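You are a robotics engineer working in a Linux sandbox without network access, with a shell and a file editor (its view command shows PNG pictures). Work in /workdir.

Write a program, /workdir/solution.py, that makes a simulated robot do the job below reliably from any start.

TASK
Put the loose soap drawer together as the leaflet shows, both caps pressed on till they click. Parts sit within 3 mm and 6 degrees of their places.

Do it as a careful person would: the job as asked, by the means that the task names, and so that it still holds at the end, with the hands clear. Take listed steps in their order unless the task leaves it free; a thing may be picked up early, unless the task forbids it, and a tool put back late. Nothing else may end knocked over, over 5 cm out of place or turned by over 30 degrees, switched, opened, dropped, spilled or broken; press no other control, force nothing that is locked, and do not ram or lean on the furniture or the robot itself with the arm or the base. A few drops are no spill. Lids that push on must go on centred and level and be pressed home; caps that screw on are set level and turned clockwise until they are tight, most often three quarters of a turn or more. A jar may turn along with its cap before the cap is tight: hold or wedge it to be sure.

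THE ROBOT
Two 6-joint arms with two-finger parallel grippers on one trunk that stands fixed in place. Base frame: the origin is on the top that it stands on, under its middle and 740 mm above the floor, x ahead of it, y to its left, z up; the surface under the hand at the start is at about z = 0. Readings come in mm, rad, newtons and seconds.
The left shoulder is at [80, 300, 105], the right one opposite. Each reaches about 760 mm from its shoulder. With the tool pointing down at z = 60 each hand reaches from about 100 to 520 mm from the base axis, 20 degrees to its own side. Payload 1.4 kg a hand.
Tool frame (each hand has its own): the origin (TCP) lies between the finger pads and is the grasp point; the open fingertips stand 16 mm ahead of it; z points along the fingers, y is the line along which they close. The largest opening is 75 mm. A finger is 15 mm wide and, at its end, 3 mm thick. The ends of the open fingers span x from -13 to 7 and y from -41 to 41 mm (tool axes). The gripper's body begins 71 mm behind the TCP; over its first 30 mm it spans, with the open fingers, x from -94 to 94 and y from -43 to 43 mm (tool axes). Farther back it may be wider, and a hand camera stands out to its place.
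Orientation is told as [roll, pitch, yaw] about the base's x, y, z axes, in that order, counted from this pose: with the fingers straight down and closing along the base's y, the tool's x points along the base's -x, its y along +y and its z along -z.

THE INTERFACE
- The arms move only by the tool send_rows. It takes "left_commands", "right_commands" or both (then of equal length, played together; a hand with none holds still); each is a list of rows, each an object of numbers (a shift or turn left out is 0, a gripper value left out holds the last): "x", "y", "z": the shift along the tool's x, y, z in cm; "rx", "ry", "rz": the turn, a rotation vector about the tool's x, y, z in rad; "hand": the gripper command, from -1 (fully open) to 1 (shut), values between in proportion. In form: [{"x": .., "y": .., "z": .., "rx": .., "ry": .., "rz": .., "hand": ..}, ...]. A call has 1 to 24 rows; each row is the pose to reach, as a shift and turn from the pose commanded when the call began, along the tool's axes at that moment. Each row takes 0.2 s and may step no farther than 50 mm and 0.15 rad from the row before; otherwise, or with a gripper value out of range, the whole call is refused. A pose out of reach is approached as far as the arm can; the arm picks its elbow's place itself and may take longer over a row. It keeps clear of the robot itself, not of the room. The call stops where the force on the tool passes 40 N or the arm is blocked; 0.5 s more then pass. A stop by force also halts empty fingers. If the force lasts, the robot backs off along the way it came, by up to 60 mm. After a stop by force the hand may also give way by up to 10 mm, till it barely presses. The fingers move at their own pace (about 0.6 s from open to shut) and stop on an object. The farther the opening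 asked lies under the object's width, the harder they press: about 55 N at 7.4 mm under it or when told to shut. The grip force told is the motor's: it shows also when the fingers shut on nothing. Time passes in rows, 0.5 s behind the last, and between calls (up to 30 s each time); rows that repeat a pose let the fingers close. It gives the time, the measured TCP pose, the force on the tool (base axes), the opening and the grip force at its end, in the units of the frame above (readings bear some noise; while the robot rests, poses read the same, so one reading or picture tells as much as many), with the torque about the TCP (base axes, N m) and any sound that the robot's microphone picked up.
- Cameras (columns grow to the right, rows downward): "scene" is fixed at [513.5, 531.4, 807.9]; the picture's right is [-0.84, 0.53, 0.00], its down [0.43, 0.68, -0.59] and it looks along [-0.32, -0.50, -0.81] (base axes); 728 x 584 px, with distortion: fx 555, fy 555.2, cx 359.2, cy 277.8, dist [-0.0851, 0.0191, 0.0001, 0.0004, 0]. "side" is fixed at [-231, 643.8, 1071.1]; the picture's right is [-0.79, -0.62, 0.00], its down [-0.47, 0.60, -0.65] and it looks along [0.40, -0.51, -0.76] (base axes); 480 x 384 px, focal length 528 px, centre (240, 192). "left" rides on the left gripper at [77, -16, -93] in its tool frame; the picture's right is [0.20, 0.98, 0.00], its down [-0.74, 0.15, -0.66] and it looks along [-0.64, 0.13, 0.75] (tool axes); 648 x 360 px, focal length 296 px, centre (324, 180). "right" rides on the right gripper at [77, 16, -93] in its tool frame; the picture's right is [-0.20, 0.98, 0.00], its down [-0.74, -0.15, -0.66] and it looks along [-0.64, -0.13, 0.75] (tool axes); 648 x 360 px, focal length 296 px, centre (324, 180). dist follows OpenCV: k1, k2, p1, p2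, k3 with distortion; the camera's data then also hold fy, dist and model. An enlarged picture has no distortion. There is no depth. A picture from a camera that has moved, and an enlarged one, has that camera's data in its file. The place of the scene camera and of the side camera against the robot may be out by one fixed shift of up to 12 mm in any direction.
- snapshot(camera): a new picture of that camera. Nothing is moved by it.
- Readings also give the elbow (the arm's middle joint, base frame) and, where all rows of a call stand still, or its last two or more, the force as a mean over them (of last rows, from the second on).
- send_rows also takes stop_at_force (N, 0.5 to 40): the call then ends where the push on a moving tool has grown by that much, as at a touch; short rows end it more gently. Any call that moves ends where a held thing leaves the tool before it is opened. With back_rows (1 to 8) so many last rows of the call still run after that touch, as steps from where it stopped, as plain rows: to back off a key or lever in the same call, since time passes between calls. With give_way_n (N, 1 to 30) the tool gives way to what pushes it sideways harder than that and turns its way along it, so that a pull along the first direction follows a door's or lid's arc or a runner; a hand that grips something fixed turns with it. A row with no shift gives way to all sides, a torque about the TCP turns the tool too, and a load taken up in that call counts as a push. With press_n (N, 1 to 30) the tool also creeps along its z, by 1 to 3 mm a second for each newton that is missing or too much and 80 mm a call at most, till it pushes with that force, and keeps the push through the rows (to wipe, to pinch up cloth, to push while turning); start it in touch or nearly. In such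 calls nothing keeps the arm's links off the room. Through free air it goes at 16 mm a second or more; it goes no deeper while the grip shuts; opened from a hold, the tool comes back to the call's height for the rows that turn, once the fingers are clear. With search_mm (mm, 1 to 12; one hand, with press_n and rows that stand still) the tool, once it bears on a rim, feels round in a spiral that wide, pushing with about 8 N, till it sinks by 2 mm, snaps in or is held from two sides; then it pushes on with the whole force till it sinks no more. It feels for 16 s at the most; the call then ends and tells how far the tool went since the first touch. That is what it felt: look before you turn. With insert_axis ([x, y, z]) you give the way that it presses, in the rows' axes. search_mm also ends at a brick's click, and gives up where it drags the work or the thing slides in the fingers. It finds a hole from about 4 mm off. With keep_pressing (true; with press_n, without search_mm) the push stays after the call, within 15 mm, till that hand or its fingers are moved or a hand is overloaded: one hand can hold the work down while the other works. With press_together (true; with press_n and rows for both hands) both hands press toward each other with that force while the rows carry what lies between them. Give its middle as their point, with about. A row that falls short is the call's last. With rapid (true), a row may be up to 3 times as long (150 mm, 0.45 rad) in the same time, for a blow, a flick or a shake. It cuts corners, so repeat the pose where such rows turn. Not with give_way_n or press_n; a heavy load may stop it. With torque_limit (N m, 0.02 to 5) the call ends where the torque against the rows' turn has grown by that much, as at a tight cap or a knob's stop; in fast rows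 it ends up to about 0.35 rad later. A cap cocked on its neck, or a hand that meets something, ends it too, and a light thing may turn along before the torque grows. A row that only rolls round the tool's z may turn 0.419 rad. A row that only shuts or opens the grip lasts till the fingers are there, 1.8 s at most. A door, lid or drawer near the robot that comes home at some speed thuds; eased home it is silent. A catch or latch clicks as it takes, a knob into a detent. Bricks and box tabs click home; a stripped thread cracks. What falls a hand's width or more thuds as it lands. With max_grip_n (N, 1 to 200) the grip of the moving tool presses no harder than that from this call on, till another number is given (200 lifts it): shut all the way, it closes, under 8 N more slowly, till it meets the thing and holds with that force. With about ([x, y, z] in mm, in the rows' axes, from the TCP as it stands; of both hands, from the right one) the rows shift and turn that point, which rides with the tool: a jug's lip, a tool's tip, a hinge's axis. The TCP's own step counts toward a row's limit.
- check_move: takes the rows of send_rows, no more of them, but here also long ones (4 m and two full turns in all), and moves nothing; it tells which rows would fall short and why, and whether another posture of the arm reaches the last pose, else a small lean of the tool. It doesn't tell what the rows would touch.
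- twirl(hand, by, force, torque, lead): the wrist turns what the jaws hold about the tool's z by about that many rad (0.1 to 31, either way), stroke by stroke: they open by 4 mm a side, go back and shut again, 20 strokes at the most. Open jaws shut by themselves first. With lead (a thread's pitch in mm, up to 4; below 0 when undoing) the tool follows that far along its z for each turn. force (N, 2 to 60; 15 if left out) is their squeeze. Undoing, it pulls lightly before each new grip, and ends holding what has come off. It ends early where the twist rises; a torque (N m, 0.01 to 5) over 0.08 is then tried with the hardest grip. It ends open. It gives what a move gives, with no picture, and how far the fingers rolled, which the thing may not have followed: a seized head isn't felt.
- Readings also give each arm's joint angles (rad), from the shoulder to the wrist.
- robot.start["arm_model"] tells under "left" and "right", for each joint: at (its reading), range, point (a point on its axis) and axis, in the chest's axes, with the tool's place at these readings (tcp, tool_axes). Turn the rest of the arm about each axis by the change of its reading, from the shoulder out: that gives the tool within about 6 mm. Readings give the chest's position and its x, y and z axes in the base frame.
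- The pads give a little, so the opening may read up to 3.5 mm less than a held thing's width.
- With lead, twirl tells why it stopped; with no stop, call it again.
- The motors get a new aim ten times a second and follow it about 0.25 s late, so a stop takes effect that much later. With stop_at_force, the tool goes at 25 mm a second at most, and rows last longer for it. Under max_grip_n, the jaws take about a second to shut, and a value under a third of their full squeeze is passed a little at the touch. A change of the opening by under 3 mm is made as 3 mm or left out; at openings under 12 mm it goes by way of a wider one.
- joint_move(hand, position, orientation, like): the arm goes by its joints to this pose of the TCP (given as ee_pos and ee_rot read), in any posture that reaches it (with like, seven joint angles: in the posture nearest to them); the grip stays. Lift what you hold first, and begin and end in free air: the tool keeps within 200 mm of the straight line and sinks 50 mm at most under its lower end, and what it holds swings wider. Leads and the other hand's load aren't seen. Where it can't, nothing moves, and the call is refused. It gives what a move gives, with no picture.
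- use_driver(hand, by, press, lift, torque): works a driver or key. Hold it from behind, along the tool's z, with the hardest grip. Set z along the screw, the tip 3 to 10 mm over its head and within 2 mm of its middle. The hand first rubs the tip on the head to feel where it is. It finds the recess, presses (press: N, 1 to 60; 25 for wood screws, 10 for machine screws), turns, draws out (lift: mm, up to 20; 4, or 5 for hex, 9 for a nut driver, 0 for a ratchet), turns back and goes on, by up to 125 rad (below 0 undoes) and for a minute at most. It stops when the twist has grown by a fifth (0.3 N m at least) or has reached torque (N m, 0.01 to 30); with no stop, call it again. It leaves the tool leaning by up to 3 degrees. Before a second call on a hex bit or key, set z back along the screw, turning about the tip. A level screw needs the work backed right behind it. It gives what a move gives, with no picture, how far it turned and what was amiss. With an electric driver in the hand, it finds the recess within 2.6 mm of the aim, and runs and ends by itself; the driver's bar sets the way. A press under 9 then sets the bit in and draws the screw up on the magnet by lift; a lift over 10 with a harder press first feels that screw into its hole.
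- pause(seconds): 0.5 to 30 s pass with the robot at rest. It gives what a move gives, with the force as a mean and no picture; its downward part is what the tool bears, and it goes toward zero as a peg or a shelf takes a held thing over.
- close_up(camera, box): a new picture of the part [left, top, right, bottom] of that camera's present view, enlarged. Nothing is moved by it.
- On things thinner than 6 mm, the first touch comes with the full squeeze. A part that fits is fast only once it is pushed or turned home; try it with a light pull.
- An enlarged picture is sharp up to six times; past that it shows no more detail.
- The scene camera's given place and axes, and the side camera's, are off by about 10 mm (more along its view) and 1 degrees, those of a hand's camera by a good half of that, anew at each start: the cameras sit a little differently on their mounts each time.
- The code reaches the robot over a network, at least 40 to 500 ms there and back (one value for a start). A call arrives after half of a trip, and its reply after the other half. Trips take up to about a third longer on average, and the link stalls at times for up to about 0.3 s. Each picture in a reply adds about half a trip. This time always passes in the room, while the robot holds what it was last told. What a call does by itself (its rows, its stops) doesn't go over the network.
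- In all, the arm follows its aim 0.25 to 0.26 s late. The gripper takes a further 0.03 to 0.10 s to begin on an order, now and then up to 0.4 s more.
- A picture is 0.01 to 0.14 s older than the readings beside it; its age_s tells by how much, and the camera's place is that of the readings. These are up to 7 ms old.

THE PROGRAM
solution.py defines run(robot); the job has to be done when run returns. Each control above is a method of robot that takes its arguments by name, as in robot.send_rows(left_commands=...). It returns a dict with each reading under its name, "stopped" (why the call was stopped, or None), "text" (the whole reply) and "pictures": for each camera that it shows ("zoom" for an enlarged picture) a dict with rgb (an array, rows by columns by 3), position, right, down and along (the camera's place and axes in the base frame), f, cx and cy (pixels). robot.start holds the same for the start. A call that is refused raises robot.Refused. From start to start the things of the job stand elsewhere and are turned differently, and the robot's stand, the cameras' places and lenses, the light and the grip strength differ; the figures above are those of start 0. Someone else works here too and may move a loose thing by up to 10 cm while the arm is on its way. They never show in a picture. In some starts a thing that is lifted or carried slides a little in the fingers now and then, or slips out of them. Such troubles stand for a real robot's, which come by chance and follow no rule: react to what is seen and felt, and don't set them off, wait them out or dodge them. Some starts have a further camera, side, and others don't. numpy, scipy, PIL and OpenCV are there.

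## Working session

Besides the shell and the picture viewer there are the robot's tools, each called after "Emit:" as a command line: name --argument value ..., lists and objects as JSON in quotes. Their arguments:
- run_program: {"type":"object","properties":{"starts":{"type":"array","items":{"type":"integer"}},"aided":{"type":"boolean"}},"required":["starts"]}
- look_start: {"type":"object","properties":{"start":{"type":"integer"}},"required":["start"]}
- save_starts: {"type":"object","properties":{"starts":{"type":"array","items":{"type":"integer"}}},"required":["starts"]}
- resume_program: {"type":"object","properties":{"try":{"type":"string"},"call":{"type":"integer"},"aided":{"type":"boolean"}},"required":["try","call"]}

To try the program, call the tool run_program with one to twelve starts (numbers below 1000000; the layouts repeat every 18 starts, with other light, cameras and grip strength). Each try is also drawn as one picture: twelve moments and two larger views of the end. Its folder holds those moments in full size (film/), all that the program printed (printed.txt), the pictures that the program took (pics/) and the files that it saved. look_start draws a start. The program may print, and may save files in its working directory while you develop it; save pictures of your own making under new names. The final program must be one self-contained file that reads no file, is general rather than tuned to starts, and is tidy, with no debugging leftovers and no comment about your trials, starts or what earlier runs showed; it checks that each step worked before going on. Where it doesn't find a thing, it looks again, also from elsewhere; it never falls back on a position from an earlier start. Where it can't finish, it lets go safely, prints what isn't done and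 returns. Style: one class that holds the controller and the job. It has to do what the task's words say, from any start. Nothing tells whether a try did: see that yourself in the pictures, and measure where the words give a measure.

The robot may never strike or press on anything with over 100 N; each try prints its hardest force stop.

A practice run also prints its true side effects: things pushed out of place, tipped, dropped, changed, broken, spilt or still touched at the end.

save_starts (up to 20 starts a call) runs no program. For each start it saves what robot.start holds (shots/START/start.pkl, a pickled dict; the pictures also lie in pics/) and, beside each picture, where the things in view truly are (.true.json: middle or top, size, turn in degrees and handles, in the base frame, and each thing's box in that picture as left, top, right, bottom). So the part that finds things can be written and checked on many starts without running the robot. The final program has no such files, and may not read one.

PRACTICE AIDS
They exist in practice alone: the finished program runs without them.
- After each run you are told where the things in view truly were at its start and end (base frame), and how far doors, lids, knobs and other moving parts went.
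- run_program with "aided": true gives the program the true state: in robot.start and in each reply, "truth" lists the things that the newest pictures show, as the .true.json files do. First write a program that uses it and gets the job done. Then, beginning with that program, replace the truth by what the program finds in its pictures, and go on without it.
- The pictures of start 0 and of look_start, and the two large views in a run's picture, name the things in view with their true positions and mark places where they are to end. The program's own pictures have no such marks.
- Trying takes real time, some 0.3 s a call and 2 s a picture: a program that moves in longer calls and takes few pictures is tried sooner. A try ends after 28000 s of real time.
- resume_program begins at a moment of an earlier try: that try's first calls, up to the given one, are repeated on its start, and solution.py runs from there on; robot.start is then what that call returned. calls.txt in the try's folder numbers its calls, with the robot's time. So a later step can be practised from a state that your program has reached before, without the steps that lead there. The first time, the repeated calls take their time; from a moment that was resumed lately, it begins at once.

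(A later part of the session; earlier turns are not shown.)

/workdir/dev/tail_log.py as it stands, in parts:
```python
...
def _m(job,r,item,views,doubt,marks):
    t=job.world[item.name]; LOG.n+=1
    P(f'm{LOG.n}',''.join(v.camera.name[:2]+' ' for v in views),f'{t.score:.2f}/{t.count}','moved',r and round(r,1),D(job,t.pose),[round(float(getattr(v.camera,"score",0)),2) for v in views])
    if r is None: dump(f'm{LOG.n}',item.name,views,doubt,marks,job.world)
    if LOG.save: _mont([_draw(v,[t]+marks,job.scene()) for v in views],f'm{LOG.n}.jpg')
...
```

```bash
cd /workdir && cat src/f_plan.py
```

```text
# ---------------------------------------------------------------- the parts and how to hold them

PAD = 10.0          # the point of the pads, along the tool's z, that is set on a part's grip point
HOVER = 45.0        # from how far back a hand looks at what it is about to take
LIFT = 18.0         # straight up, clear of a rack
BRUSH = 2.0         # how far the fingertips may be led into the surface that a part lies on
SURFACES = ("table", "board")
PICK_GAP, DROP_GAP = 14.0, 8.0      # how much wider than the part the fingers open to take and to leave it
PAD_SPOTS = np.array([(x, 0, z) for z in np.arange(15.5, 4, -1) for x in np.arange(5.5, 0.87 * z - 19, -3)])


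def spins(count, axis=EZ, about=(0, 0, 0)):
    return pose(about) @ pose(rotation=turn(np.arange(count)[:, None] * axis * 2 * np.pi / count)) @ inverse(pose(about))


def grips(across, width, *points, pad=PAD):
    """Tool poses that close along a direction on grip points, from all round. Each point has its cost."""
    across = np.array(across, float)
    ahead = -EZ if abs(across[2]) < 0.5 else EX
    rows = []
    for side in (across, -across):
        start = pose(rotation=np.c_[np.cross(side, ahead), side, ahead])
        rows += [(pose(point[:3]) @ spin @ start @ pose(-pad * EZ), width, point[3])
                 for point in points for spin in spins(36, across)]
    return rows


def part(name, seat, rims, symmetry, lookalikes, handles, rests, sites, crown, play=0.2, cap=False, host="drawer",
         rack=None):
    """Seat: its place in its host. Rims: the heights above that at which it may be caught on its way in.
    Symmetry: turns that change nothing. Lookalikes: turns that change only details.
    Rests: turns in which it lies still. Sites: where it goes in first. Crown: where it is pressed.
    Play: how far it may lie to the side in its seat. Rack: its place between clips on the board."""
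    form = SHAPES[name]
    tools, widths, costs = (np.array(column) for column in zip(*handles))
    _, first = np.unique(np.array([min(twins.round(3).reshape(len(symmetry), -1).tolist())
                                   for twins in symmetry @ tools[:, None]]) + 0.0, axis=0, return_index=True)
    free = clearance(gripper_balls("left", tools[first], widths[first] + 2), [body(name, form, pose())]) > 0.6
    kept = first[free]
    outer = form.edges[~form.mark & (form.edges[:, 6:9] != 0).any(1), :3]
    outer = outer[np.unique((outer / 9).round(), axis=0, return_index=True)[1]]
    return Record(name=name, form=form, seat=pose(seat), rims=rims, entry=rims[0], symmetry=symmetry, lookalikes=lookalikes,
                  rests=turn(np.pi / 2 * np.array(rests)), sites=np.array(sites, float), crown=np.array(crown, float),
                  cap=cap, host=host, round=len(symmetry) > 12, play=spread([play, play, 0.15], [0.1, 0.1, play]),
                  rack=rack, setbacks=0, last=None, views=None, clicked=False, presses=0,
                  grips=tools[kept], widths=widths[kept], costs=costs[kept], balls=np.c_[outer, np.zeros(len(outer))])


def kit_parts():
    """The loose parts in the leaflet's order."""
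    def flips(name, quarter=None):
        middle = SHAPES[name].middle
        turns = spins(2, EZ, middle)[:, None] @ spins(4 if quarter is not None else 2,
                                                      EX if quarter is None else quarter, middle)
        return turns.reshape(-1, 4, 4)

    def ends(name):
        return spins(2, EX, SHAPES[name].middle)

    def wall(half):
        return (grips(EX, 4, (0, 0, 43, 0), (0, 0, 48, 0.7), (0, 0, 10, 1), (0, half - 10, 28, 1), (0, 10 - half, 28, 1),
                      (0, half - 12, 45, 1.2), (0, 12 - half, 45, 1.2))
                + grips(EZ, 55, *[(x, y, 27.5, 1.5) for x in (-3.5, 3.5) for y in (0, half - 12, 12 - half)]))

    def tube(width, length, *heights):
        return (grips(EY, width, *[(0, 0, z, cost) for z, cost in heights])
                + grips(EY, width, *[(0, 0, z, cost + 1.2) for z, cost in heights], pad=13.5)
                + [row for row in grips(EZ, length, (0, 0, length / 2, 1.5), pad=12) if row[0][0, 2] > 0.99])

    long = (grips(EY, 4, (8, 0, 43, 0), (-3, 0, 43, 0), (20, 0, 43, 0.3), (32, 0, 43, 0.8), (-45, 0, 43, 1.2), (8, 0, 10, 1))
            + grips(EZ, 55, *[(x, y, 27.5, abs(x) / 30) for x in (-45, 0, 25) for y in (-3, 0, 3)]))
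    cup = (grips(EX, 6, (-19, 0, 44, 0), (-19, 0, 48, 0.8))
           + grips(EY, 52.4, *[(x, 0, z, 1 + abs(x) / 40) for x in (-35, 0, 35) for z in (10, 30)])
           + grips(EZ, 38.6, *[(x, y, 20.7, 2.5) for x in (-40, 5) for y in (-28, 28)]))
    sieve = [row for spin in spins(24)[:12]
             for row in grips(spin[:3, 1], 12, (0, 0, 43, 0), (0, 0, 47.5, 0.7), (0, 0, 22, 1))]
    sieve += grips(EY, 52.6, (0, 0, 2, 2)) + grips(EX, 57.4, (0, 0, 2, 2))
    panel = (grips(EX, 16.8, *[(-5.6, y, z, abs(y) / 30 + (z - 59) / 6) for y in (-25, 0, 25) for z in (59, 62)])
             + grips(EX, 14, (-7, 0, 12, 1), (-7, 55, 35, 3), (-7, -55, 35, 3))
             + grips(EZ, 70, *[(-7, y, 35, 2) for y in (-25, 0, 25)]))
    half, full, up, slots = spins(2), spins(24), 0 * EZ, [56, 48.3]
    return [part("long divider", (0, -12, 4), slots, spins(1), flips("long divider"), long,
                 [EX, -EX], [(88, 0, 0), (-88, 0, 0)], (0, 0, 55), rack=(-10, 145, 0)),
            part("liquid gate", (50, 31, 4), slots, half, ends("liquid gate"), wall(40.5),
                 [EY], [(0, 37, 0), (0, -37, 0)], (0, 0, 55), rack=(-30, 250, 0)),
            part("short divider", (-22, -43, 4), slots, half, spins(4, EX, SHAPES["short divider"].middle), wall(28.6),
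                 [EY], [(0, 26, 0), (0, -26, 0)], (0, 0, 55), rack=(50, 250, 0)),
            part("softener cup", (37.7, -43.8, 4), slots, spins(1), flips("softener cup"), cup,
                 [up], [(50, 0, 0), (-50, 0, 0)], (-19, 0, 54), 0.8),
            part("siphon cap", (25, 0, 12), [24], full, ends("siphon cap"),
                 tube(19, 42, (32, 0), (36, 0.6), (21, 0.3), (10, 0.2), (4, 1)),
                 [up, EX], [(0, 0, 0)], (0, 0, 42), cap=True, host="softener cup"),
            part("prewash sieve", (-57.2, -43.8, 4), slots, half, spins(4)[:2], sieve,
                 [up], [(25, 0, 0), (-25, 0, 0)], (0, 0, 52), 0.8),
            part("release catch", (75, 32, 38), [9], full, ends("release catch"),
                 tube(18, 20, (12, 0), (15, 0.4), (17.5, 1.2), (8, 0), (5, 0.4), (2.5, 1.2)),
                 [up, EX], [(0, 0, 0)], (0, 0, 20), cap=True),
            part("level float", (-30, 32, 4), [46], (full[:, None] @ ends("level float")).reshape(-1, 4, 4), spins(1),
                 tube(24, 22.2, (13, 0), (16.5, 0.4), (19.5, 1.2)), [up, EX], [(0, 0, 0)], (0, 9, 22.2), 0.8),
            part("front panel", (-95.2, 0, 1.8), [58.2, 52.7], spins(1), flips("front panel"), panel,
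                 [up, -EY], [(3, 82, 5), (3, -82, 5)], (-7, 0, 70))]


def strain(arm, tools):
    """Cost of holding the tool in each of several poses, given along the first axis."""
    room = leeway(joints_for(arm, tools)).min(0)
    return np.where(room > 0.04, 0.08 / np.maximum(room, 0.04), np.inf)


def slant(tools):
    lean = np.arccos(np.clip(-tools[..., 2, 2], -1, 1))
    return np.where(lean < 1.05, (lean / 0.55) ** 2, np.inf)


def crowding(room, least=0.8):
    return np.where(room > least, 0.12 * np.maximum(5 - room, 0) ** 2, np.inf)


def room_at(arm, tools, widths, obstacles, most=5.0):
    return room_for(arm, joints_for(arm, tools), widths, obstacles + arm.neighbour, most)


def eased(arm, tools):
    """The poses, leaned outward where the arm is too short for them."""
    outward = unit(np.cross(tools[..., :3, 3] - arm.base[:3, 3], EZ))
    for _ in range(3):
        short = leeway(joints_for(arm, tools))[..., None] < 0.08
        tools = nudged(tools, np.concatenate([0 * outward, 0.1 * outward * short], -1))
    return tools


def sunken(thing):
    """The thing with its floor a little lower, as the fingertips may brush what a part lies on."""
    if thing.name not in (*SURFACES, "drawer"):
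        return thing
    *others, floor = sorted(thing.form.solids, key=lambda solid: (solid.high - solid.low)[:2].prod())
    floor = Record(**{**vars(floor), "high": floor.high - BRUSH * EZ, "low": floor.low - 20 * EZ})
    return body(thing.name, Record(**{**vars(thing.form), "solids": others + [floor]}), thing.pose)


def pick_costs(arm, item, frame, obstacles, wanted=None):
    """Cost of taking a part that lies at a pose, for each of its grips (or the wanted ones) and symmetries."""
    tools, obstacles = frame @ item.symmetry @ item.grips[:, None], [sunken(thing) for thing in obstacles]
    cost = item.costs[:, None] + slant(tools) + (0 if wanted is None else np.where(wanted, 0, np.inf)[:, None])
    able = np.nonzero(np.isfinite(cost))
    cost[able] += strain(arm, np.array([tools[able], tools[able] @ pose(-HOVER / 3 * EZ), shifted(tools[able], LIFT * EZ)]))
    for back, gap in ((0, PICK_GAP), (0, 3), (HOVER / 3, PICK_GAP), (HOVER, PICK_GAP)):
        able = np.nonzero(np.isfinite(cost))
        at, widths = tools[able] @ pose(-back * EZ), np.minimum(item.widths[able[0]] + gap, WIDEST)
        cost[able] += crowding(room_at(arm, eased(arm, at) if back == HOVER else at, widths, obstacles)) * gap / PICK_GAP
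    return cost


def tight_grip(arm, item, frame, shifts, obstacles):
    """Varies a part's usual grips to find one for a tight place, after the part is moved by one of the shifts.

    The fingers open little and may come askew. The grip will do if its margin is above zero."""
    own, obstacles = [body(item.name, item.form, pose())], [sunken(thing) for thing in obstacles]
    usual = (item.symmetry @ item.grips[:, None]).reshape(-1, 4, 4)
    widths = item.widths.repeat(len(item.symmetry))

    def aims(index, steps):
        return usual[index] @ nudged(pose(PAD * EZ), steps) @ pose(-PAD * EZ)

    def judge(index, shift, steps):
        aim, opening = aims(index, steps), np.minimum(widths[index] + DROP_GAP, WIDEST)
        tools, centred = shifted(frame @ aim, shift), aims(index, steps * [1, 0, 1, 1, 1, 1])
        inset = np.outer(widths[index] / 2 - 1.5, EY)[:, None]
        pads = gaps(item.form.solids, apply(centred, PAD_SPOTS + [inset, -inset]))
        margins = np.array([((pads < 0).sum(-1) / 4 - 1.2 - 3 * np.maximum(pads.min(-1), 0)).min(0),
                            clearance(gripper_balls(arm.hand, aim, opening), own) - 1.5,
                            50 * leeway(joints_for(arm, np.array([tools, shifted(tools, 30 * EZ)]))).min(0) - 2,
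                            -10 * tools[:, 2, 2] - 5,
                            room_at(arm, tools, opening, obstacles) + 0.3,
                            room_at(arm, shifted(frame @ centred, shift), widths[index], obstacles) + 0.3,
                            room_at(arm, tools @ pose(-HOVER / 3 * EZ), opening, obstacles)])
        off = np.linalg.norm(aim[:, :3, 3] - item.form.middle, axis=1) + 2 * np.linalg.norm(shift, axis=1)
        return margins.min(0), (np.minimum(margins.min(0), 2.2) + 0.1 * np.minimum(margins, 4).sum(0)
                                - 3 * np.hypot(steps[:, 3], steps[:, 5]) - 0.01 * off)

    index = CHANCE.choice(np.flatnonzero(np.isfinite(slant(frame @ usual))), 3000)
    shift, steps = CHANCE.choice(shifts, len(index)), np.zeros((len(index), 6))
    for lap in range(12):
        scatter = np.array([2 + item.form.radius / 4, 1.5, 3, 0.12, 0.15, 0.06]) * 0.86 ** lap
        steps = steps + CHANCE.normal(size=steps.shape) * scatter * (CHANCE.random(steps.shape) < 0.35)
        margin, merit = judge(index, shift, steps)
        order = np.argsort(-merit)
        top = order[np.sort(np.unique(np.c_[index, shift][order], axis=0, return_index=True)[1])[:50 - 4 * lap]]
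        margin, merit, index, shift, steps = (column[top].repeat(600 // len(top), 0)
                                              for column in (margin, merit, index, shift, steps))
    return Record(arm=arm, margin=margin[0], merit=merit[0], shift=shift[0], grip=usual[index[0]],
                  width=widths[index[0]], aim=aims(index[0], steps[0]))


def free_shifts(item, frame, obstacles):
    """Level shifts along which a part meets nothing."""
    shifts = spins(16)[:, None, :3, 0] * np.arange(0, 44, 2)[:, None]
    balls = item.form.edges[:, :4] * [1, 1, 1, 0]
    room = np.minimum.accumulate(clearance(placed(shifted(frame, shifts + 1.5 * EZ), balls), obstacles, 0), axis=1)
    return shifts[:, ::3][room[:, ::3] > room[0, 0] - 0.7]


def put_costs(arm, item, holds, widths, seat, obstacles, least=0.8):
    """Cost of seating a part with each hold and symmetry, and how far above its seat it has to be let go."""
    tools = seat @ item.symmetry @ holds[:, None]
    cost = slant(tools) + strain(arm, np.array([tools, shifted(tools, (max(item.entry, 40) + 10) * EZ)]))
    extra, early = np.full(cost.shape, np.inf), np.zeros(cost.shape)
    for height in (0, 3, 6, 10):
        able = np.nonzero(np.isfinite(cost) & (extra > 0.3 * height) & (height < item.entry - 2))
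        room = room_at(arm, shifted(tools[able], height * EZ), widths[able[0]] + DROP_GAP, obstacles)
        price = 0.3 * height + crowding(room, least)
        early[able] = np.where(price < extra[able], height, early[able])
        extra[able] = np.minimum(price, extra[able])
    return cost + extra, early


def press_poses(arm, spot, shift, obstacles):
    """Poses in which the shut fingertips stand on a spot and can go on by a shift, and their costs."""
    count = 1500
    lean = turn(np.c_[CHANCE.normal(size=(count, 2)) * 0.35, np.zeros(count)])
    tools = upright(np.tile(spot, (count, 1)), CHANCE.uniform(-np.pi, np.pi, count))
    tools = tools @ pose(rotation=lean @ DOWN) @ pose([-0.8, 0, -FINGERTIP])
    cost = 3 * slant(tools) + strain(arm, np.array([shifted(tools, shift - 8 * EZ), shifted(tools, 25 * EZ)]))
    for share in (0, 1):
        able = np.isfinite(cost)
        cost[able] += crowding(room_at(arm, shifted(tools[able], share * shift + 3 * EZ), 0, obstacles))
    return tools, cost


def resting_places(item, rests, drawer, obstacles, count):
    """Poses all over the board and the top in which a part, turned to one of the rests, lies clear of everything.

    Each comes with a price for how near it is to other things."""
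    form, tries = item.form, 5000
    middles = CHANCE.uniform([160, -350, 0], [440, 350, 0], (tries, 3))
    frames = upright(middles, CHANCE.uniform(-np.pi, np.pi, tries))
    frames = frames @ pose(rotation=CHANCE.choice(rests, tries)) @ pose(-form.middle)
    corners = apply(frames, np.array(list(np.ndindex(2, 2, 2))) * (form.high - form.low) + form.low)
    board = SHAPES["board"]
    on = (np.abs(apply(inverse(drawer), corners) - board.middle) < board.high - board.middle - 4)[..., :2].all((1, 2))
    frames = shifted(frames, EZ * (on * BOARD_TOP - corners[..., 2].min(1))[:, None])
    balls = placed(frames, np.vstack([item.balls, skin(form)[:, :4] * [1, 1, 1, 0]]))
    room = np.minimum(clearance(balls, [thing for thing in obstacles if thing.name not in SURFACES], 25),
                      np.where(on, 25, clearance(balls, [body("board", board, drawer)], 25)))
    free = np.flatnonzero(room > 9)
    _, cell, crowd = np.unique(middles[free] // 70, axis=0, return_inverse=True, return_counts=True)
    chosen = free[np.argsort(CHANCE.random(len(free)) * crowd[cell.ravel()] / room[free] ** 2)[:count]]
    return list(zip(0.08 * (25 - room[chosen]), frames[chosen]))


def partner_costs(item, giver, hold, width, taker, costs):
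    """The given costs of the taker's grips, with what it adds to take the part from the giver's hold."""
    tools = inverse(hold) @ item.symmetry @ item.grips[:, None]
    cost = costs[:, None] + np.where(tools[..., 2, 2] < 0.45, 0.8 * (tools[..., 2, 2] + 0.4) ** 2, np.inf)
    able = np.nonzero(np.isfinite(cost))
    widths = np.minimum(item.widths[able[0]] + PICK_GAP, WIDEST)
    room = np.full(len(widths), 6.0)
    for back, gap in ((0, 0), (0, DROP_GAP), (HOVER / 3, 0)):
        rest = np.flatnonzero(room > 2)
        balls = gripper_balls(taker.hand, tools[able][rest] @ pose(-back * EZ), widths[rest])
        room[rest] = np.minimum(room[rest], clearance(balls, gripper_bodies(giver.hand, pose(), width + gap), 6))
    cost[able] += crowding(room - 1, 1)
    return cost


def meeting(giver, taker, between, obstacles):
    """The giver's tool pose for a handover, with the taker's tool at the given pose from it."""
    joints = CHANCE.uniform(LIMITS[0] * [0.6, 0.5, 1, 1, 1, 1], LIMITS[1] * [0.6, 0.7, 0.9, 1, 1, 1], (6000, 6))
    tools = pose(CHANCE.uniform([210, -90, 120], [350, 90, 220], (len(joints), 3)), tool_at(giver, joints)[:, :3, :3])
    both = ((giver, tools), (taker, tools @ between))
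    cost = tools[:, 2, 3] / 100 + sum(2 * strain(arm, np.array([at, at @ pose(-HOVER * EZ)])) + at[:, 2, 2] for arm, at in both)
    for index in np.argsort(cost)[:min(np.isfinite(cost).sum(), 40)]:
        here = [joints_for(arm, at[index]) for arm, at in both]
        if (min(room_at(arm, at[index] @ pose([0 * EZ, -HOVER * EZ]), 50, obstacles, 30).min() for arm, at in both) > 25
                and clearance(arm_balls(taker, here[1], 50), arm_bodies(giver, here[0], 50)[3:], 20) > 15):
            return tools[index]
    return None


# ---------------------------------------------------------------- ways through the air

def route(arm, goal, width, load, obstacles):
    """Joint angles along a free way from where the arm is to the goal, or None."""
    def room(joints):
        return room_for(arm, joints, width, obstacles, 30, load)

    ends = np.array([arm.joints, goal])
    end_room, end_tools = room(ends), tool_at(arm, ends)
    above = np.concatenate([ends[:, None] + np.outer([0, 0.12, 0.25, 0.45], [0, -1.0, 0.3, 0.3, 0, 0]),
                            joints_for(arm, shifted(end_tools[:, None], np.outer([20, 50, 90, 140], EZ)))], 1)
    firsts, lasts = (vias[~np.isnan(vias).any(1)] for vias in above)
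    plans = np.array([(a, (a + b) / 2, b) for a in firsts for b in lasts])
    detours = CHANCE.choice(plans, 120) + CHANCE.normal(size=(120, 3, 6)) * CHANCE.choice([0, 0.15, 0.35], (120, 3, 1))
    best, best_cost = None, np.inf
    for index, vias in enumerate([*plans, *detours]):
        corners = np.vstack([ends[0], np.clip(vias, LIMITS[0] + 0.03, LIMITS[1] - 0.03), ends[1]])
        lengths = np.linalg.norm(np.diff(corners, axis=0) * [1, 1, 0.8, 0.5, 0.5, 0.25], axis=1)
        if lengths.sum() >= best_cost or (index >= len(plans) and best is not None):
            continue
        way = np.vstack([np.linspace(a, b, int(length / 0.03) + 2)[1:]
                         for a, b, length in zip(corners, corners[1:], lengths)])
        apart = np.linalg.norm(tool_at(arm, way)[:, None, :3, 3] - end_tools[:, :3, 3], axis=2)
        found = room(way)
        if (found > np.minimum((np.minimum(end_room, 8) - 3 + 0.12 * apart).min(1), 14)).all():
            cost = lengths.sum() + 0.04 * np.maximum(np.minimum((end_room + 0.3 * apart).min(1), 30) - found, 0).max()
            if cost < best_cost:
                best, best_cost = way, cost
    return best


def paced(arm, way):
    """A way of joint angles cut into rows, with a gentle start and end."""
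    steps = steps_to(tool_at(arm.nominal, way[:-1]), tool_at(arm.nominal, way[1:]))
    rows = np.maximum(np.linalg.norm(steps[:, :3], axis=1) / 38, np.linalg.norm(steps[:, 3:], axis=1) / 0.115)
    rows = np.r_[0, rows.cumsum()]
    speeds = np.r_[0.4, 0.8, np.ones(int(rows[-1])), 0.7, 0.3].cumsum()
    return np.array([np.interp(speeds * rows[-1] / speeds[-1], rows, angles) for angles in way.T]).T


def vantages(arm, target, near, far, steep=(0.6, 1.45)):
    """Joint angles at which the arm's camera has a point before it, and the camera's places."""
    count = 3000
    rise, bearing = CHANCE.uniform(*steep, count), CHANCE.uniform(-np.pi, np.pi, count)
    axes = (turn(np.multiply.outer(bearing, EZ)) @ turn(np.multiply.outer(np.pi / 2 + rise, EY))
            @ turn(np.multiply.outer(CHANCE.uniform(-np.pi, np.pi, count), EZ)))
    eyes = target - axes[:, :, 2] * CHANCE.uniform(near, far, (count, 1))
    joints = joints_for(arm, pose(eyes, axes @ turn(-0.24 * EX)) @ inverse(arm.mount))
    able = (leeway(joints) > 0.1) & (np.abs(joints[:, 0]) < 1.5)
    return joints[able], eyes[able]
```

```bash
cd /workdir && sed -i "s/''.join(v.camera.name\[:2\]+' ' for v in views)/''.join(getattr(v.camera,'name','fr')[:2]+' ' for v in views)/" dev/tail_log.py && for s in 189 194 196; do echo == $s; grep -E "SETBACK|PRINT|checked|travel|forget| way |work_free|put_aside|surveyed|inspected" runs/022_start$s/log.txt | cut -c1-260; done
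```

```text
== 189
  43.7#21 surveyed [('long d', 0.78), ('liquid', 0.71), ('short ', 0.75), ('soften', 0.86), ('siphon', 0.72), ('prewas', 0.73), ('releas', 0.78), ('level ', 0.91), ('front ', 0.91)]
  77.6#28  inspected long divider [ -9.7 145.    0.3][ 0.1  0.2 -0. ] 0.84 73.0
  77.6#28  way long divider left insert 1.2 0.0
  94.4#37  way long divider left insert 0.7 0.0
 134.3#69  inspected liquid gate [-30.  250.2   0.3][   0.3    0.1 -180. ] 0.95 31.0
 134.3#69  way liquid gate left insert 7.8 10.0
 150.4#78  way liquid gate left insert 4.9 6.0
 193.3#121 SETBACK the left arm cannot reach
 193.3#121 SETBACK there is no way to bring the liquid gate to its seat
 193.3#121 SETBACK there is no way to bring the liquid gate to its seat
 193.3#121  put_aside
 232.0#138  inspected liquid gate [ 19.2 259.8   1.5][  2.6 -72.5   3.5] 0.89 12.0
 232.0#138  work_free
 254.7#150  way liquid gate left hand_over 5.4 
== 194
  45.9#21 surveyed [('long d', 0.68), ('liquid', 0.68), ('short ', 0.73), ('soften', 0.8), ('siphon', 0.8), ('prewas', 0.7), ('releas', 0.79), ('level ', 0.91), ('front ', 0.95)]
  80.0#27  inspected long divider [ 30.2 117.6   2.3][  1.3 -73.3 163.8] 0.78 59.0
  80.0#27  work_free
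  99.2#33 SETBACK the long divider is not seen where it should be
 114.4#41  inspected long divider [ 30.3 117.6   2.5][  1.5 -74.2 163.5] 0.91 73.0
 114.4#41  work_free
 161.8#56  inspected long divider [ 31.4 131.5   7.1][  -0.4  119.9 -134. ] 0.76 63.0
 161.8#56  work_free
 193.9#69  way long divider left hand_over 3.4 
== 196
  46.5#21 surveyed [('long d', 0.77), ('liquid', 0.65), ('short ', 0.64), ('soften', 0.83), ('siphon', 0.68), ('prewas', 0.68), ('releas', 0.76), ('level ', 0.88), ('front ', 0.94)]
  78.6#27  inspected long divider [ -8.2 145.2  -0.7][-0.2 -0.8  0.1] 0.9 68.0
  78.6#27  way long divider left insert 0.7 0.0
  97.1#36  way long divider left insert 0.4 0.0
 144.7#68  inspected liquid gate [-30.2 250.1   0.4][ -0.2   0.1 180. ] 0.88 36.0
 144.7#68  way liquid gate left insert 0.7 0.0
 161.0#77  way liquid gate left insert 0.4 0.0
 163.7#78   forget liquid gate
 163.7#78   travel left the liquid gate has slipped from the left hand [-0.53  0.39  1.29  1.29 -0.16 -0.83] [-0.5   0.13  1.4   1.36 -0.16 -0.86] ["left joints allow a turn about the tool's z of: [1.222, -3.142]", 'stopped in row 9 (left hand): the held thing
 163.7#78 SETBACK the liquid gate has slipped from the left hand
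 185.5#89  inspected liquid gate [ 35.  113.9   9.9][-113.5    2.6  116.1] 0.88 29.0
 185.5#89  way liquid gate left hand_over 6.5 
 208.7#99  way liquid gate left set_down 25.9 3.0
 216.9#101   forget liquid gate
 216.9#101   travel left the liquid gate has slipped from the left hand [-0.4  -0.08  2.26  1.17  0.21 -0.71] [-0.37 -0.11  1.74  1.51  0.18 -0.53] ["left joints allow a turn about the tool's z of: [1.047, -2.618]", 'stopped in row 1 (left hand): the held thin
 216.9#101 SETBACK the liquid gate has slipped from the left hand
 245.5#117  inspected liquid gate [-85.1 233.4   5.8][-26.4  77.   20.7] 0.68 19.0
 245.5#117  way liquid gate left hand_over 7.7 
 264.0#126  way liquid gate left hand_over 4.5 
 271.6#128    travel right the right arm has no free way [ 1.55 -0.04  2.8  -1.15 -1.18  1.77] [ 0.   -0.25  1.39  1.46 -0.01 -0.01] ["left joints allow a turn about the tool's z of: [4.189, 0.0]"]
 271.6#128 SETBACK the right arm has no free way
 271.6#128  way liquid gate left hand_over 5.2 
```

```bash
cd /workdir && awk -F'#' '{split($2,a," "); if (a[1]>=69 && a[1]<=122) print}' runs/022_start189/log.txt | cut -c1-230
```

```text
 134.3#69   i7 liquid gate 0.95/233 lead 31
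 134.3#69  inspected liquid gate [-30.  250.2   0.3][   0.3    0.1 -180. ] 0.95 31.0
 134.3#69  way liquid gate left insert 7.8 10.0
 134.3#69  take left liquid gate [ -0. -24.  54.] [-0.   -0.5  -0.87] 4 
 140.4#71   glance l 0.91/171 [ 0.2 -0.4  0.2]
 140.4#72   m8 le le  0.88/128 moved 0.4 [-29.9 250.3   0.2][  0.1  -0.1 179.9] [0.91, 0.91]
 143.3#73   glide l [-0.7 -0.6 -2.8] [ 0.2  0.5 -0.1] F [-0.5 -0.7  1.1]  {'stop_at_force': 10} 
 143.3#74   m9 le  0.92/80 moved 0.2 [-30.  250.4   0.3][  0.2  -0.  179.9] [0.92]
 144.9#75   glide l [ 0.2 -1.   0.1] [-0.2 -0.2  0.1] F [-1.6 -0.1 -0.4]   
 146.7#76   glide l [-0.1 -0.8 -0.8] [0.  0.1 0. ] F [ 0.3 -0.2 -0.3]  {'stop_at_force': 10} 
 148.1#77  got 3.2
 150.4#78  glide l [ 0.7  0.5 -0.2] [-0.2 -0.5  0.1] F [-0.6 -0.4 -1.2] [-30.5 249.8  23.5][  1.3  -0.2 179.8] {'pace': 5, 'stop_at_force': 25} 
 150.4#78  way liquid gate left insert 4.9 6.0
 150.4#78  insert
 159.6#81   glance l 0.89/594 [-0.   0.4 -0.3]
 162.5#83   glance r 0.85/554 [-0.4 -0.  -0.3]
 162.5#86   m10 ri ri le  0.71/198 moved 8.1 [44.9 31.2 74. ][1.3 0.1 5.1] [0.89, 0.89, 0.91]
 165.3#87   glide l [ 0.5 -0.1  2. ] [ 0.   0.1 -0.5] F [-2.2  0.1 -0.2] [49.4 31.  65. ][-0.  -0.1  0.5] {'stop_at_force': 10} 
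 165.3#91   m11 ri le ri le  0.66/253 moved 3.2 [49.8 31.7 64.9][1.  0.3 3.8] [0.84, 0.86, 0.84, 0.86]
 165.3#91   lower
 167.6#92    glide l [ 2.6 -0.   0.2] [ 0.2  0.8 -1. ] F [-0.3 -1.   0.5] [47.8 30.5 62.3][-0.1 -0.8  1. ] {'stop_at_force': 8} 
 168.4#93    glide l [3.1 0.  0.3] [ 0.5  0.6 -0.9] F [-2.4  1.  -0.8] [47.3 30.  62. ][-0.3 -0.7  0.9] {'stop_at_force': 8} 
 170.0#94    glide l [ 2.   0.6 -1.1] [ 0.6  1.  -0.9] F [1.4 0.1 1.4] [48.8 29.7 63.4][-0.4 -1.1  0.9] {'stop_at_force': 8} 
 170.8#95    glide l [ 2.   0.6 -1.1] [ 0.6  1.  -0.9] F [ 1.3 -0.7  0. ] [48.8 29.7 63.4][-0.4 -1.1  0.9] {'stop_at_force': 8} 
 171.6#96    glide l [ 2.1  0.7 -1.2] [ 0.6  1.  -0.8] F [2.  0.1 0.5] [48.8 29.6 63.5][-0.4 -1.1  0.8] {'stop_at_force': 8} 
 173.0#97    glide l [ 1.7  1.7 -2.7] [ 0.7  1.3 -0.8] F [-0.5 -0.5 -1.1] [49.7 28.6 65. ][-0.4 -1.4  0.8] {'stop_at_force': 8} 
 174.6#98    glide l [  0.3   2.7 -12.2] [ 0.8  1.6 -0.8] F [-0.1  0.5  0.8] [51.6 27.8 67. ][-0.5 -1.7  0.8] {'touching': True, 'stop_at_force': 8} 
 174.6#101    m12 ri ri le  0.87/210 moved 6.5 [48.8 30.8 66.3][ 2.  -1.6  5.4] [0.83, 0.83, 0.87]
 176.7#102    glide l [ 2.6  0.9 -0.7] [-1.8  1.5 -5.4] F [ 0.8  0.1 -0.3] [46.7 31.3 63.9][ 2.1 -1.1  5.4] {'stop_at_force': 8} 
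 177.8#103    glide l [ 3.2  2.1 -1.3] [-1.6  1.8 -4.9] F [-0.5 -0.2 -0.8] [46.8 29.8 64.4][ 1.9 -1.5  4.9] {'stop_at_force': 8} 
 178.8#104    glide l [4.7 2.4 0.2] [-1.2  1.9 -4.1] F [-1.1  0.6 -0.6] [45.9 29.  62.8][ 1.5 -1.6  4.1] {'stop_at_force': 8} 
 180.0#105    glide l [6.1 2.6 2.1] [-1.   1.7 -3.5] F [ 1.2  0.5 -0.3] [44.7 28.4 60.8][ 1.3 -1.5  3.5] {'stop_at_force': 8} 
 181.0#106    glide l [7.  5.1 1. ] [-0.8  2.  -2.9] F [-1.8  0.8 -1.6] [44.7 25.7 61.8][ 1.2 -1.8  2.9] {'stop_at_force': 8} 
 182.0#107    glide l [ 6.5  7.9 -2.1] [-0.6  2.9 -2.5] F [ 0.2 -0.7 -0.1] [46.8 23.  64.9][ 1.1 -2.7  2.5] {'stop_at_force': 8} 
 183.4#108    glide l [10.2 12.  -7.1] [-0.9  2.8 -1.6] F [-0.4  0.2  0.9] [44.1 18.5 62.5][ 1.4 -2.6  1.6] {'touching': True, 'stop_at_force': 10} 
 183.4#111    m13 ri ri le  0.83/127 moved 2.7 [43.4 19.5 62.8][ 0.  -2.4  2.8] [0.77, 0.77, 0.75]
 185.2#112    glide l [14.2 13.9  1.4] [-0.1  2.3 -1.9] F [ 0.4  0.  -0.5] [40.1 15.1 61.2][ 0.5 -2.3  1.9] {'stop_at_force': 8} 
 186.3#113    glide l [15.3 18.7 -0.6] [-0.1  3.  -1.2] F [-2.4 -0.1 -1.6] [40.9 10.3 63.2][ 0.6 -3.   1.2] {'stop_at_force': 8} 
 187.5#114    glide l [18.5 21.6 -1.2] [-0.6  3.3 -0.8] F [ 2.2 -1.7  1. ] [38.5  7.4 64.1][ 1.2 -3.1  0.8] {'stop_at_force': 8} 
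 188.7#115    glide l [18.9 23.4 -2.1] [-1.1  3.8 -0.7] F [ 1.6  0.2 -0.3] [38.9  6.1 65.2][ 1.8 -3.5  0.7] {'stop_at_force': 8} 
 190.1#116    glide l [18.9 21.1 -1.2] [-1.8  3.8 -1. ] F [2.  0.1 0.5] [38.2  9.  64.6][ 2.5 -3.4  1. ] {'stop_at_force': 8} 
 191.3#117    glide l [19.7 23.7 -2.4] [-2.   4.2 -0.7] F [ 2.6 -0.8  0.3] [38.4  6.6 65.9][ 2.8 -3.7  0.7] {'stop_at_force': 8} 
 193.3#118    glide l [16.4 19.  -9.6] [-2.2  4.5 -1.4] F [-2.7  0.8 -1.3] [40.7 12.  65.7][ 3.  -4.   1.4] {'touching': True, 'stop_at_force': 12} 
 193.3#121    m14 ri ri le  0.82/173 moved 16.1 [31.7 15.3 63.7][ 6.9 -3.4 11.5] [0.8, 0.8, 0.63]
 193.3#121 SETBACK the left arm cannot reach
 193.3#121 get_clear
 193.3#121 SETBACK there is no way to bring the liquid gate to its seat
 193.3#121 get_clear
 193.3#121 SETBACK there is no way to bring the liquid gate to its seat
 193.3#121 get_clear
 193.3#121  put_aside
 193.3#121   set_down
```

```bash
cd /workdir && cat src/d_arm.py; cat dev/w.py dev/ld.py
```

```text
# ---------------------------------------------------------------- the arm
# Joints are counted alike on both arms: swivel, shoulder, elbow, wrist pitch, wrist yaw, roll.

OUTSET, UPPER_ARM, FOREARM, KINK, DROP = 20.0, 264.0, 252.2, 0.2401, 74.0
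WRIST = np.array([-44.0, 0.0, -166.3])
LIMITS = np.array([[-2.3, -1.536, 0.55, -1.536, -1.45, -2.059], [2.3, 2.059, 3.0, 1.536, 1.45, 2.059]])
JOINT_AXES = np.array([EZ, EY, EY, EY, EX, EZ])
JOINT_STEPS = np.array([0 * EZ, OUTSET * EX, UPPER_ARM * EZ, FOREARM * (turn(-KINK * EY) @ EZ), -DROP * EZ, 0 * EZ])
FINGERTIP, WIDEST = 16.0, 75.0
NO_LOAD = np.zeros((0, 4))


def droop(arm, angles):
    """How far the joints give under the arm's weight, which their readings do not show."""
    pitch = angles[..., 1:4].sum(-1) - np.pi
    give = np.zeros(angles.shape)
    give[..., 1], give[..., 3] = 0.005 * np.sin(angles[..., 1]), -0.010 * np.sin(pitch)
    give[..., 4] = -0.0085 * np.sin(angles[..., 4]) * np.cos(pitch)
    return arm.soft * give


def joints_for(arm, tool):
    """The joint readings that bring the tool to these poses; not numbers where the arm is too short."""
    tool = inverse(arm.base) @ tool
    x, y, z = np.moveaxis(tool[..., :3, :3] @ WRIST + tool[..., :3, 3], -1, 0)
    swivel = np.arctan2(y, x)
    m = turn(-swivel[..., None] * EZ) @ tool[..., :3, :3] @ DOWN
    pitch = np.arctan2(m[..., 0, 2], m[..., 2, 2])
    out, up = np.hypot(x, y) - OUTSET + DROP * np.sin(pitch), z + DROP * np.cos(pitch)
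    cosine = (out ** 2 + up ** 2 - UPPER_ARM ** 2 - FOREARM ** 2) / (2 * UPPER_ARM * FOREARM)
    bend = np.arccos(np.where(np.abs(cosine) < 1, cosine, np.nan))
    shoulder = np.arctan2(out, up) - np.arctan2(FOREARM * np.sin(bend), UPPER_ARM + FOREARM * np.cos(bend))
    angles = np.stack([swivel, shoulder, bend + KINK, pitch + np.pi - shoulder - bend - KINK,
                       np.arcsin(np.clip(-m[..., 1, 2], -1, 1)), np.arctan2(m[..., 1, 0], m[..., 1, 1])], -1)
    return angles - droop(arm, angles) - arm.offsets


def leeway(joints):
    """Angle to the nearest joint limit; below zero where a pose is out of reach."""
    return np.nan_to_num(np.minimum(joints - LIMITS[0], LIMITS[1] - joints).min(-1), nan=-1.0)


def links(arm, joints):
    """Frames of the six links and, last, of the tool."""
    angles = joints + arm.offsets + droop(arm, joints + arm.offsets) - [0, 0, 0, np.pi, 0, 0]
    frame, frames = arm.base, []
    for index, (axis, step) in enumerate(zip(JOINT_AXES, JOINT_STEPS)):
        frame = frame @ pose(step, turn(angles[..., index, None] * axis))
        frames.append(frame)
    return np.stack(frames + [frame @ pose(-DOWN @ WRIST, DOWN)], -3)


def tool_at(arm, joints):
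    return links(arm, joints)[..., -1, :, :]


def finger_shape(side):
    """A finger whose pad lies in the tool's plane y = 0."""
    def piece(*levels):
        return hull([(x, side * y, z) for z, back, inner, outer in levels for x in (back, 6.8) for y in (inner, outer)])
    tip, knee, flare, root = (16, -5.2, 0, 2.7), (-11, -28.7, 0.5, 7.5), (-38, -54, 2.6, 18.6), (-52, -90, 2.6, 26)
    return shape("black", [piece(tip, knee), piece(knee, flare)],
                 plain=[piece(flare, root), box(-97, 7, side * 2.6, side * 26, -71, -52)])


def camera_shape(side):
    stalk = hull([(x, y + dy, z + dz) for x, y, z in ((-20, 0, -122), (72, 17 * side, -108))
                  for dy in (-5, 5) for dz in (-5, 5)])
    return shape("black", [stalk, box(70, 100, 17 * side - 14, 17 * side + 14, -120, -92)])


def beads(*lines):
    """Balls (place and radius) strung along lines, each given as its two ends and a count."""
    return np.vstack([np.linspace(a, b, count) for a, b, count in lines])


def finger_balls():
    near = [((x0, y0, 16, 0), (x1, y1, -11, 0), 7) for x0, x1 in ((6.8, 6.8), (0.8, -11), (-5.2, -28.7))
            for y0, y1 in ((0, 0.5), (2.7, 7.5))]
    far = [((x0, y0, -16, 1.5), (x1, y1, -40, 2.5), 5) for x0, x1 in ((6, 6), (-12, -24), (-33, -56))
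           for y0, y1 in ((2, 5), (9, 18))]
    return beads(*near, *far, ((-64, 8, -50, 6), (-92, 8, -57, 6), 4), ((-64, 20, -50, 7), (-92, 20, -58, 8), 4),
                 ((0, 16, -57, 13), (-48, 16, -57, 13), 4))


def palm_balls(side):
    return beads(*[((-5, y, -78, 17), (-85, y, -78, 17), 4) for y in (-32, 0, 32)],
                 ((-44, 0, -110, 36), (-44, 0, -170, 38), 3), ((0, 3 * side, -119, 11), (84, 17 * side, -106, 11), 6),
                 ((84, 17 * side, -105, 27), (84, 17 * side, -105, 27), 1))


FINGERS, FINGER_BALLS = {side: finger_shape(side) for side in (1, -1)}, finger_balls()
PALM = shape("black", [box(-97, 7, -43, 43, -88, -66), rod(-44, 0, 29, -195, -88), box(-94, -70, -16, 16, -108, -88)])
CAMERAS = {"left": camera_shape(-1), "right": camera_shape(1)}
PALM_BALLS = {"left": palm_balls(-1), "right": palm_balls(1)}
LINKS = [shape("white", [solid]) for solid in (rod(5, 0, 48, -105, 40), rod(0, 0, 40, -35, 300),
                                               box(-92, 35, -36, 36, -35, 275), box(-35, 78, -36, 36, -106, 35))]
LINK_BALLS = {1: beads(((0, 0, 130, 42), (0, 0, 264, 50), 3)), 2: beads(((-45, 0, 45, 50), (-60, 0, 245, 46), 5)),
              3: beads(((20, 0, -30, 48), (45, 0, -74, 44), 2))}


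def gripper_bodies(hand, tool, width):
    """The two fingers, the palm and the camera."""
    fingers = [body("finger", form, tool @ pose(side * width / 2 * EY)) for side, form in FINGERS.items()]
    return fingers + [body("palm", PALM, tool), body("camera", CAMERAS[hand], tool)]


def arm_bodies(arm, joints, width):
    frames = links(arm, joints)
    return gripper_bodies(arm.hand, frames[-1], width) + [body("link", *link) for link in zip(LINKS, frames)]


def placed(frames, balls):
    points = apply(frames, balls[..., :3])
    return np.concatenate([points, np.broadcast_to(balls[..., 3:], points.shape[:-1] + (1,))], -1)


def gripper_balls(hand, tools, width):
    gap = np.multiply.outer(np.asarray(width) / 2, [0, 1, 0, 0])[..., None, :]
    return np.concatenate([placed(tools, (FINGER_BALLS + gap) * [1, side, 1, 1]) for side in (1, -1)]
                          + [placed(tools, PALM_BALLS[hand])], -2)


def arm_balls(arm, joints, width, load=NO_LOAD):
    """Balls that fill the moving arm and the load in its tool frame."""
    frames = np.moveaxis(links(arm, joints), -3, 0)
    return np.concatenate([gripper_balls(arm.hand, frames[-1], width), placed(frames[-1], load)]
                          + [placed(frames[index], balls) for index, balls in LINK_BALLS.items()], -2)


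def clearance(balls, bodies, most=10.0):
    """The least gap between each set of balls and the bodies, up to the given most."""
    points, radii = balls[..., :3].reshape(-1, 3).astype(np.float32), balls[..., 3].ravel()
    least = np.full(len(points), float(most))
    for thing in bodies if len(points) else ():
        form, back = thing.form, inverse(thing.pose).astype(np.float32)
        x, y, z = np.abs(back[:3, :3] @ points.T + (back[:3, 3] - form.middle).astype(np.float32)[:, None])
        half = (form.high - form.low) / 2
        near = np.flatnonzero(np.maximum(np.maximum(x - half[0], y - half[1]), z - half[2]) < radii + most)
        if len(near):
            least[near] = np.minimum(least[near], gaps(form.solids, apply(back, points[near])) - radii[near])
    return least.reshape(balls.shape[:-1]).min(-1)


def room_for(arm, joints, widths, obstacles, most, load=NO_LOAD):
    """For rows of joint angles: the arm's least gap to the obstacles and, where it is folded, to itself."""
    room, folded = clearance(arm_balls(arm, joints, widths, load), obstacles, most), joints[:, 2] > 1.9
    frames, widths = links(arm, joints[folded]), np.broadcast_to(widths, len(joints))[folded]
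    for index, link in enumerate(LINKS[:2]):
        balls = gripper_balls(arm.hand, inverse(frames[:, index]) @ frames[:, -1], widths)
        room[folded] = np.minimum(room[folded], clearance(balls, [body("link", link, pose())], most + 7) - 7)
    return room


# ---------------------------------------------------------------- calibration of an arm by its camera

ARM_DOUBT = np.r_[7.0, 7.0, 3.5, np.radians([0.6, 0.6, 1.6, 0.8, 1.2, 3.5, 1.2, 3.0]), [0.5] * 3, [0.008] * 3]
ARM_PLAY = spread(0.7, 0.2)


def erring(arm, errors):
    """The arm with a shift of its starting place, a lean of its foot, offsets of its joints and of its camera."""
    guess = Record(base=pose(rotation=turn(np.r_[errors[3:5], 0])), offsets=errors[5:11], soft=True,
                   mount=nudged(pose(), errors[11:]) @ arm.seen_mount)
    guess.base[:3, 3] = tool_at(arm.nominal, arm.first)[:3, 3] + errors[:3] - tool_at(guess, arm.first)[:3, 3]
    return guess


def steps_to(frames, goals):
    turns = goals[..., :3, :3] @ np.swapaxes(frames[..., :3, :3], -1, -2)
    return np.concatenate([goals[..., :3, 3] - frames[..., :3, 3],
                           (turns[..., [2, 0, 1], [1, 2, 0]] - turns[..., [1, 2, 0], [2, 0, 1]]) / 2], -1)


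def camera_rates(arm, joints):
    """The camera's poses at these readings, and how they change with the arm's errors."""
    tries = arm.errors + np.vstack([np.zeros(len(ARM_DOUBT)), 1e-4 * np.eye(len(ARM_DOUBT))])
    guesses = [erring(arm, errors) for errors in tries]
    frames = np.array([tool_at(guess, joints) @ guess.mount for guess in guesses])
    return frames[0], np.moveaxis(steps_to(frames[0], frames[1:]), 0, -1) / 1e-4


def calibrate(arm):
    """Fits the arm's errors to all the places where its camera has been found."""
    firm = np.diag(ARM_DOUBT ** -2.0)
    arm.doubt = np.linalg.inv(firm)
    if arm.sightings:
        joints, found, left = (np.array(column) for column in zip(*arm.sightings))
        sure = np.linalg.inv(left + ARM_PLAY)
        for slack in (400, 60, 12, 12):
            frames, rates = camera_rates(arm, joints)
            miss = steps_to(frames, found)
            trust = sure / (1 + np.einsum("ni,nij,nj->n", miss, sure, miss) / slack)[:, None, None]
            arm.doubt = np.linalg.inv(firm + np.einsum("nia,nij,njb->ab", rates, trust, rates))
            arm.errors = arm.errors + arm.doubt @ (np.einsum("nia,nij,nj->a", rates, trust, miss) - firm @ arm.errors)
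    vars(arm).update(vars(erring(arm, arm.errors)))


def expected_camera(arm, joints):
    frame, rate = camera_rates(arm, joints)
    return body(arm.hand, None, frame, rate @ arm.doubt @ rate.T + 2 * ARM_PLAY)
from ld import *
def job_from(f):
    d=pickle.load(open(f,'rb')); job=SoapDrawerJob.__new__(SoapDrawerJob); vars(job).update(d); job.parts=kit_parts()
    for p,s in zip(job.parts,d['items']): vars(p).update(s)
    for a in job.arms:
        if a.held: a.held.item=next(p for p in job.parts if p.name==a.held.item.name)
    for arm, other in (job.arms, job.arms[::-1]): arm.neighbour = [body('berth', BERTH, other.base), *arm_bodies(other, PARKED, WIDEST)]
    return job
if __name__=='__main__':
    job=job_from(sys.argv[1])
    for n,t in job.world.items(): print(n,SoapDrawerJob.middle(t).round(),D(job.world,t.pose),round(float(getattr(t,'score',0)),2))
import sys,pickle,glob,time; sys.path.insert(0,'/workdir/dev')
from lib import *
import lib, __main__; sys.modules["solution"]=lib
np.set_printoptions(precision=2,suppress=True,linewidth=220)
def load(f):
    x=pickle.load(open(f,'rb'))
    def up(x):
        if isinstance(x,list): [up(y) for y in x]
        elif isinstance(x,Record) and hasattr(x,'rgb'): x.rgb=x.rgb.astype(np.float32)
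    up(x); return x
def draw(seen,things,scene,w=648):
    im=np.clip(seen.rgb,0,255).astype(np.uint8).copy()
    for t in things:
        l=outline(seen,t,scene,pitch=6,most=1500)
        if len(l.index)<3: continue
        for p in l.pixel:
            q=np.round(p).astype(int); im[q[1],q[0]:q[0]+2]=(255,255,0) if t is things[0] else (255,0,0)
    return cv2.resize(im,(w,int(w*im.shape[0]/im.shape[1])))
def mont(I,name,c=2):
    h=max(i.shape[0] for i in I); I=[np.pad(i,((0,h-i.shape[0]),(0,0),(0,0))) for i in I]
    while len(I)%c: I.append(0*I[0])
    cv2.imwrite(name,np.vstack([np.hstack(I[k:k+c]) for k in range(0,len(I),c)])[:,:,::-1],[cv2.IMWRITE_JPEG_QUALITY,88])
def D(world,F):
    F=inverse(world['drawer'].pose)@F; return f"{F[:3,3].round(1)}{np.degrees(turn_vector(F)).round(1)}"
```

```bash
cd /workdir && ls runs/022_start189 runs/022_start189/film | head -80; sed -n 78,122p runs/022_start189/calls.txt | cut -c1-250
```

```text
runs/022_start189:
calls.txt
ck121.pkl
ck132.pkl
ck138.pkl
ck150.pkl
ck21.pkl
ck28.pkl
ck37.pkl
ck63.pkl
ck69.pkl
ck78.pkl
film
film.png
fp21.pkl
log.txt
m1.jpg
m10.jpg
m11.jpg
m12.jpg
m13.jpg
m14.jpg
m15.jpg
m16.jpg
m17.jpg
m18.jpg
m2.jpg
m3.jpg
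m4.jpg
m5.jpg
m6.jpg
m7.jpg
m8.jpg
m9.jpg
pics
printed.txt
solution.py

runs/022_start189/film:
00_0s.png
01_23s.png
02_37s.png
03_76s.png
04_91s.png
05_110s.png
06_124s.png
07_156s.png
08_175s.png
09_205s.png
10_232s.png
11_273s.png
78 150.4 s send_rows
79 156.0 s send_rows
80 159.6 s send_rows
81 159.8 s close_up
82 162.5 s send_rows
83 162.6 s close_up
84 162.9 s close_up
85 163.1 s close_up
86 163.2 s close_up
87 165.3 s send_rows
88 165.4 s close_up
89 165.5 s close_up
90 165.7 s close_up
91 165.8 s close_up
92 167.6 s send_rows
93 168.4 s send_rows
94 170.0 s send_rows
95 170.8 s send_rows
96 171.6 s send_rows
97 173.0 s send_rows
98 174.6 s send_rows
99 174.8 s close_up
100 174.9 s close_up
101 175.0 s close_up
102 176.7 s send_rows
103 177.8 s send_rows
104 178.8 s send_rows
105 180.0 s send_rows
106 181.0 s send_rows
107 182.0 s send_rows
108 183.4 s send_rows
109 183.6 s close_up
110 183.7 s close_up
111 183.8 s close_up
112 185.2 s send_rows
113 186.3 s send_rows
114 187.5 s send_rows
115 188.7 s send_rows
116 190.1 s send_rows
117 191.3 s send_rows
118 193.3 s send_rows
119 193.4 s close_up
120 193.6 s close_up
121 193.7 s close_up
122 205.0 s send_rows
```

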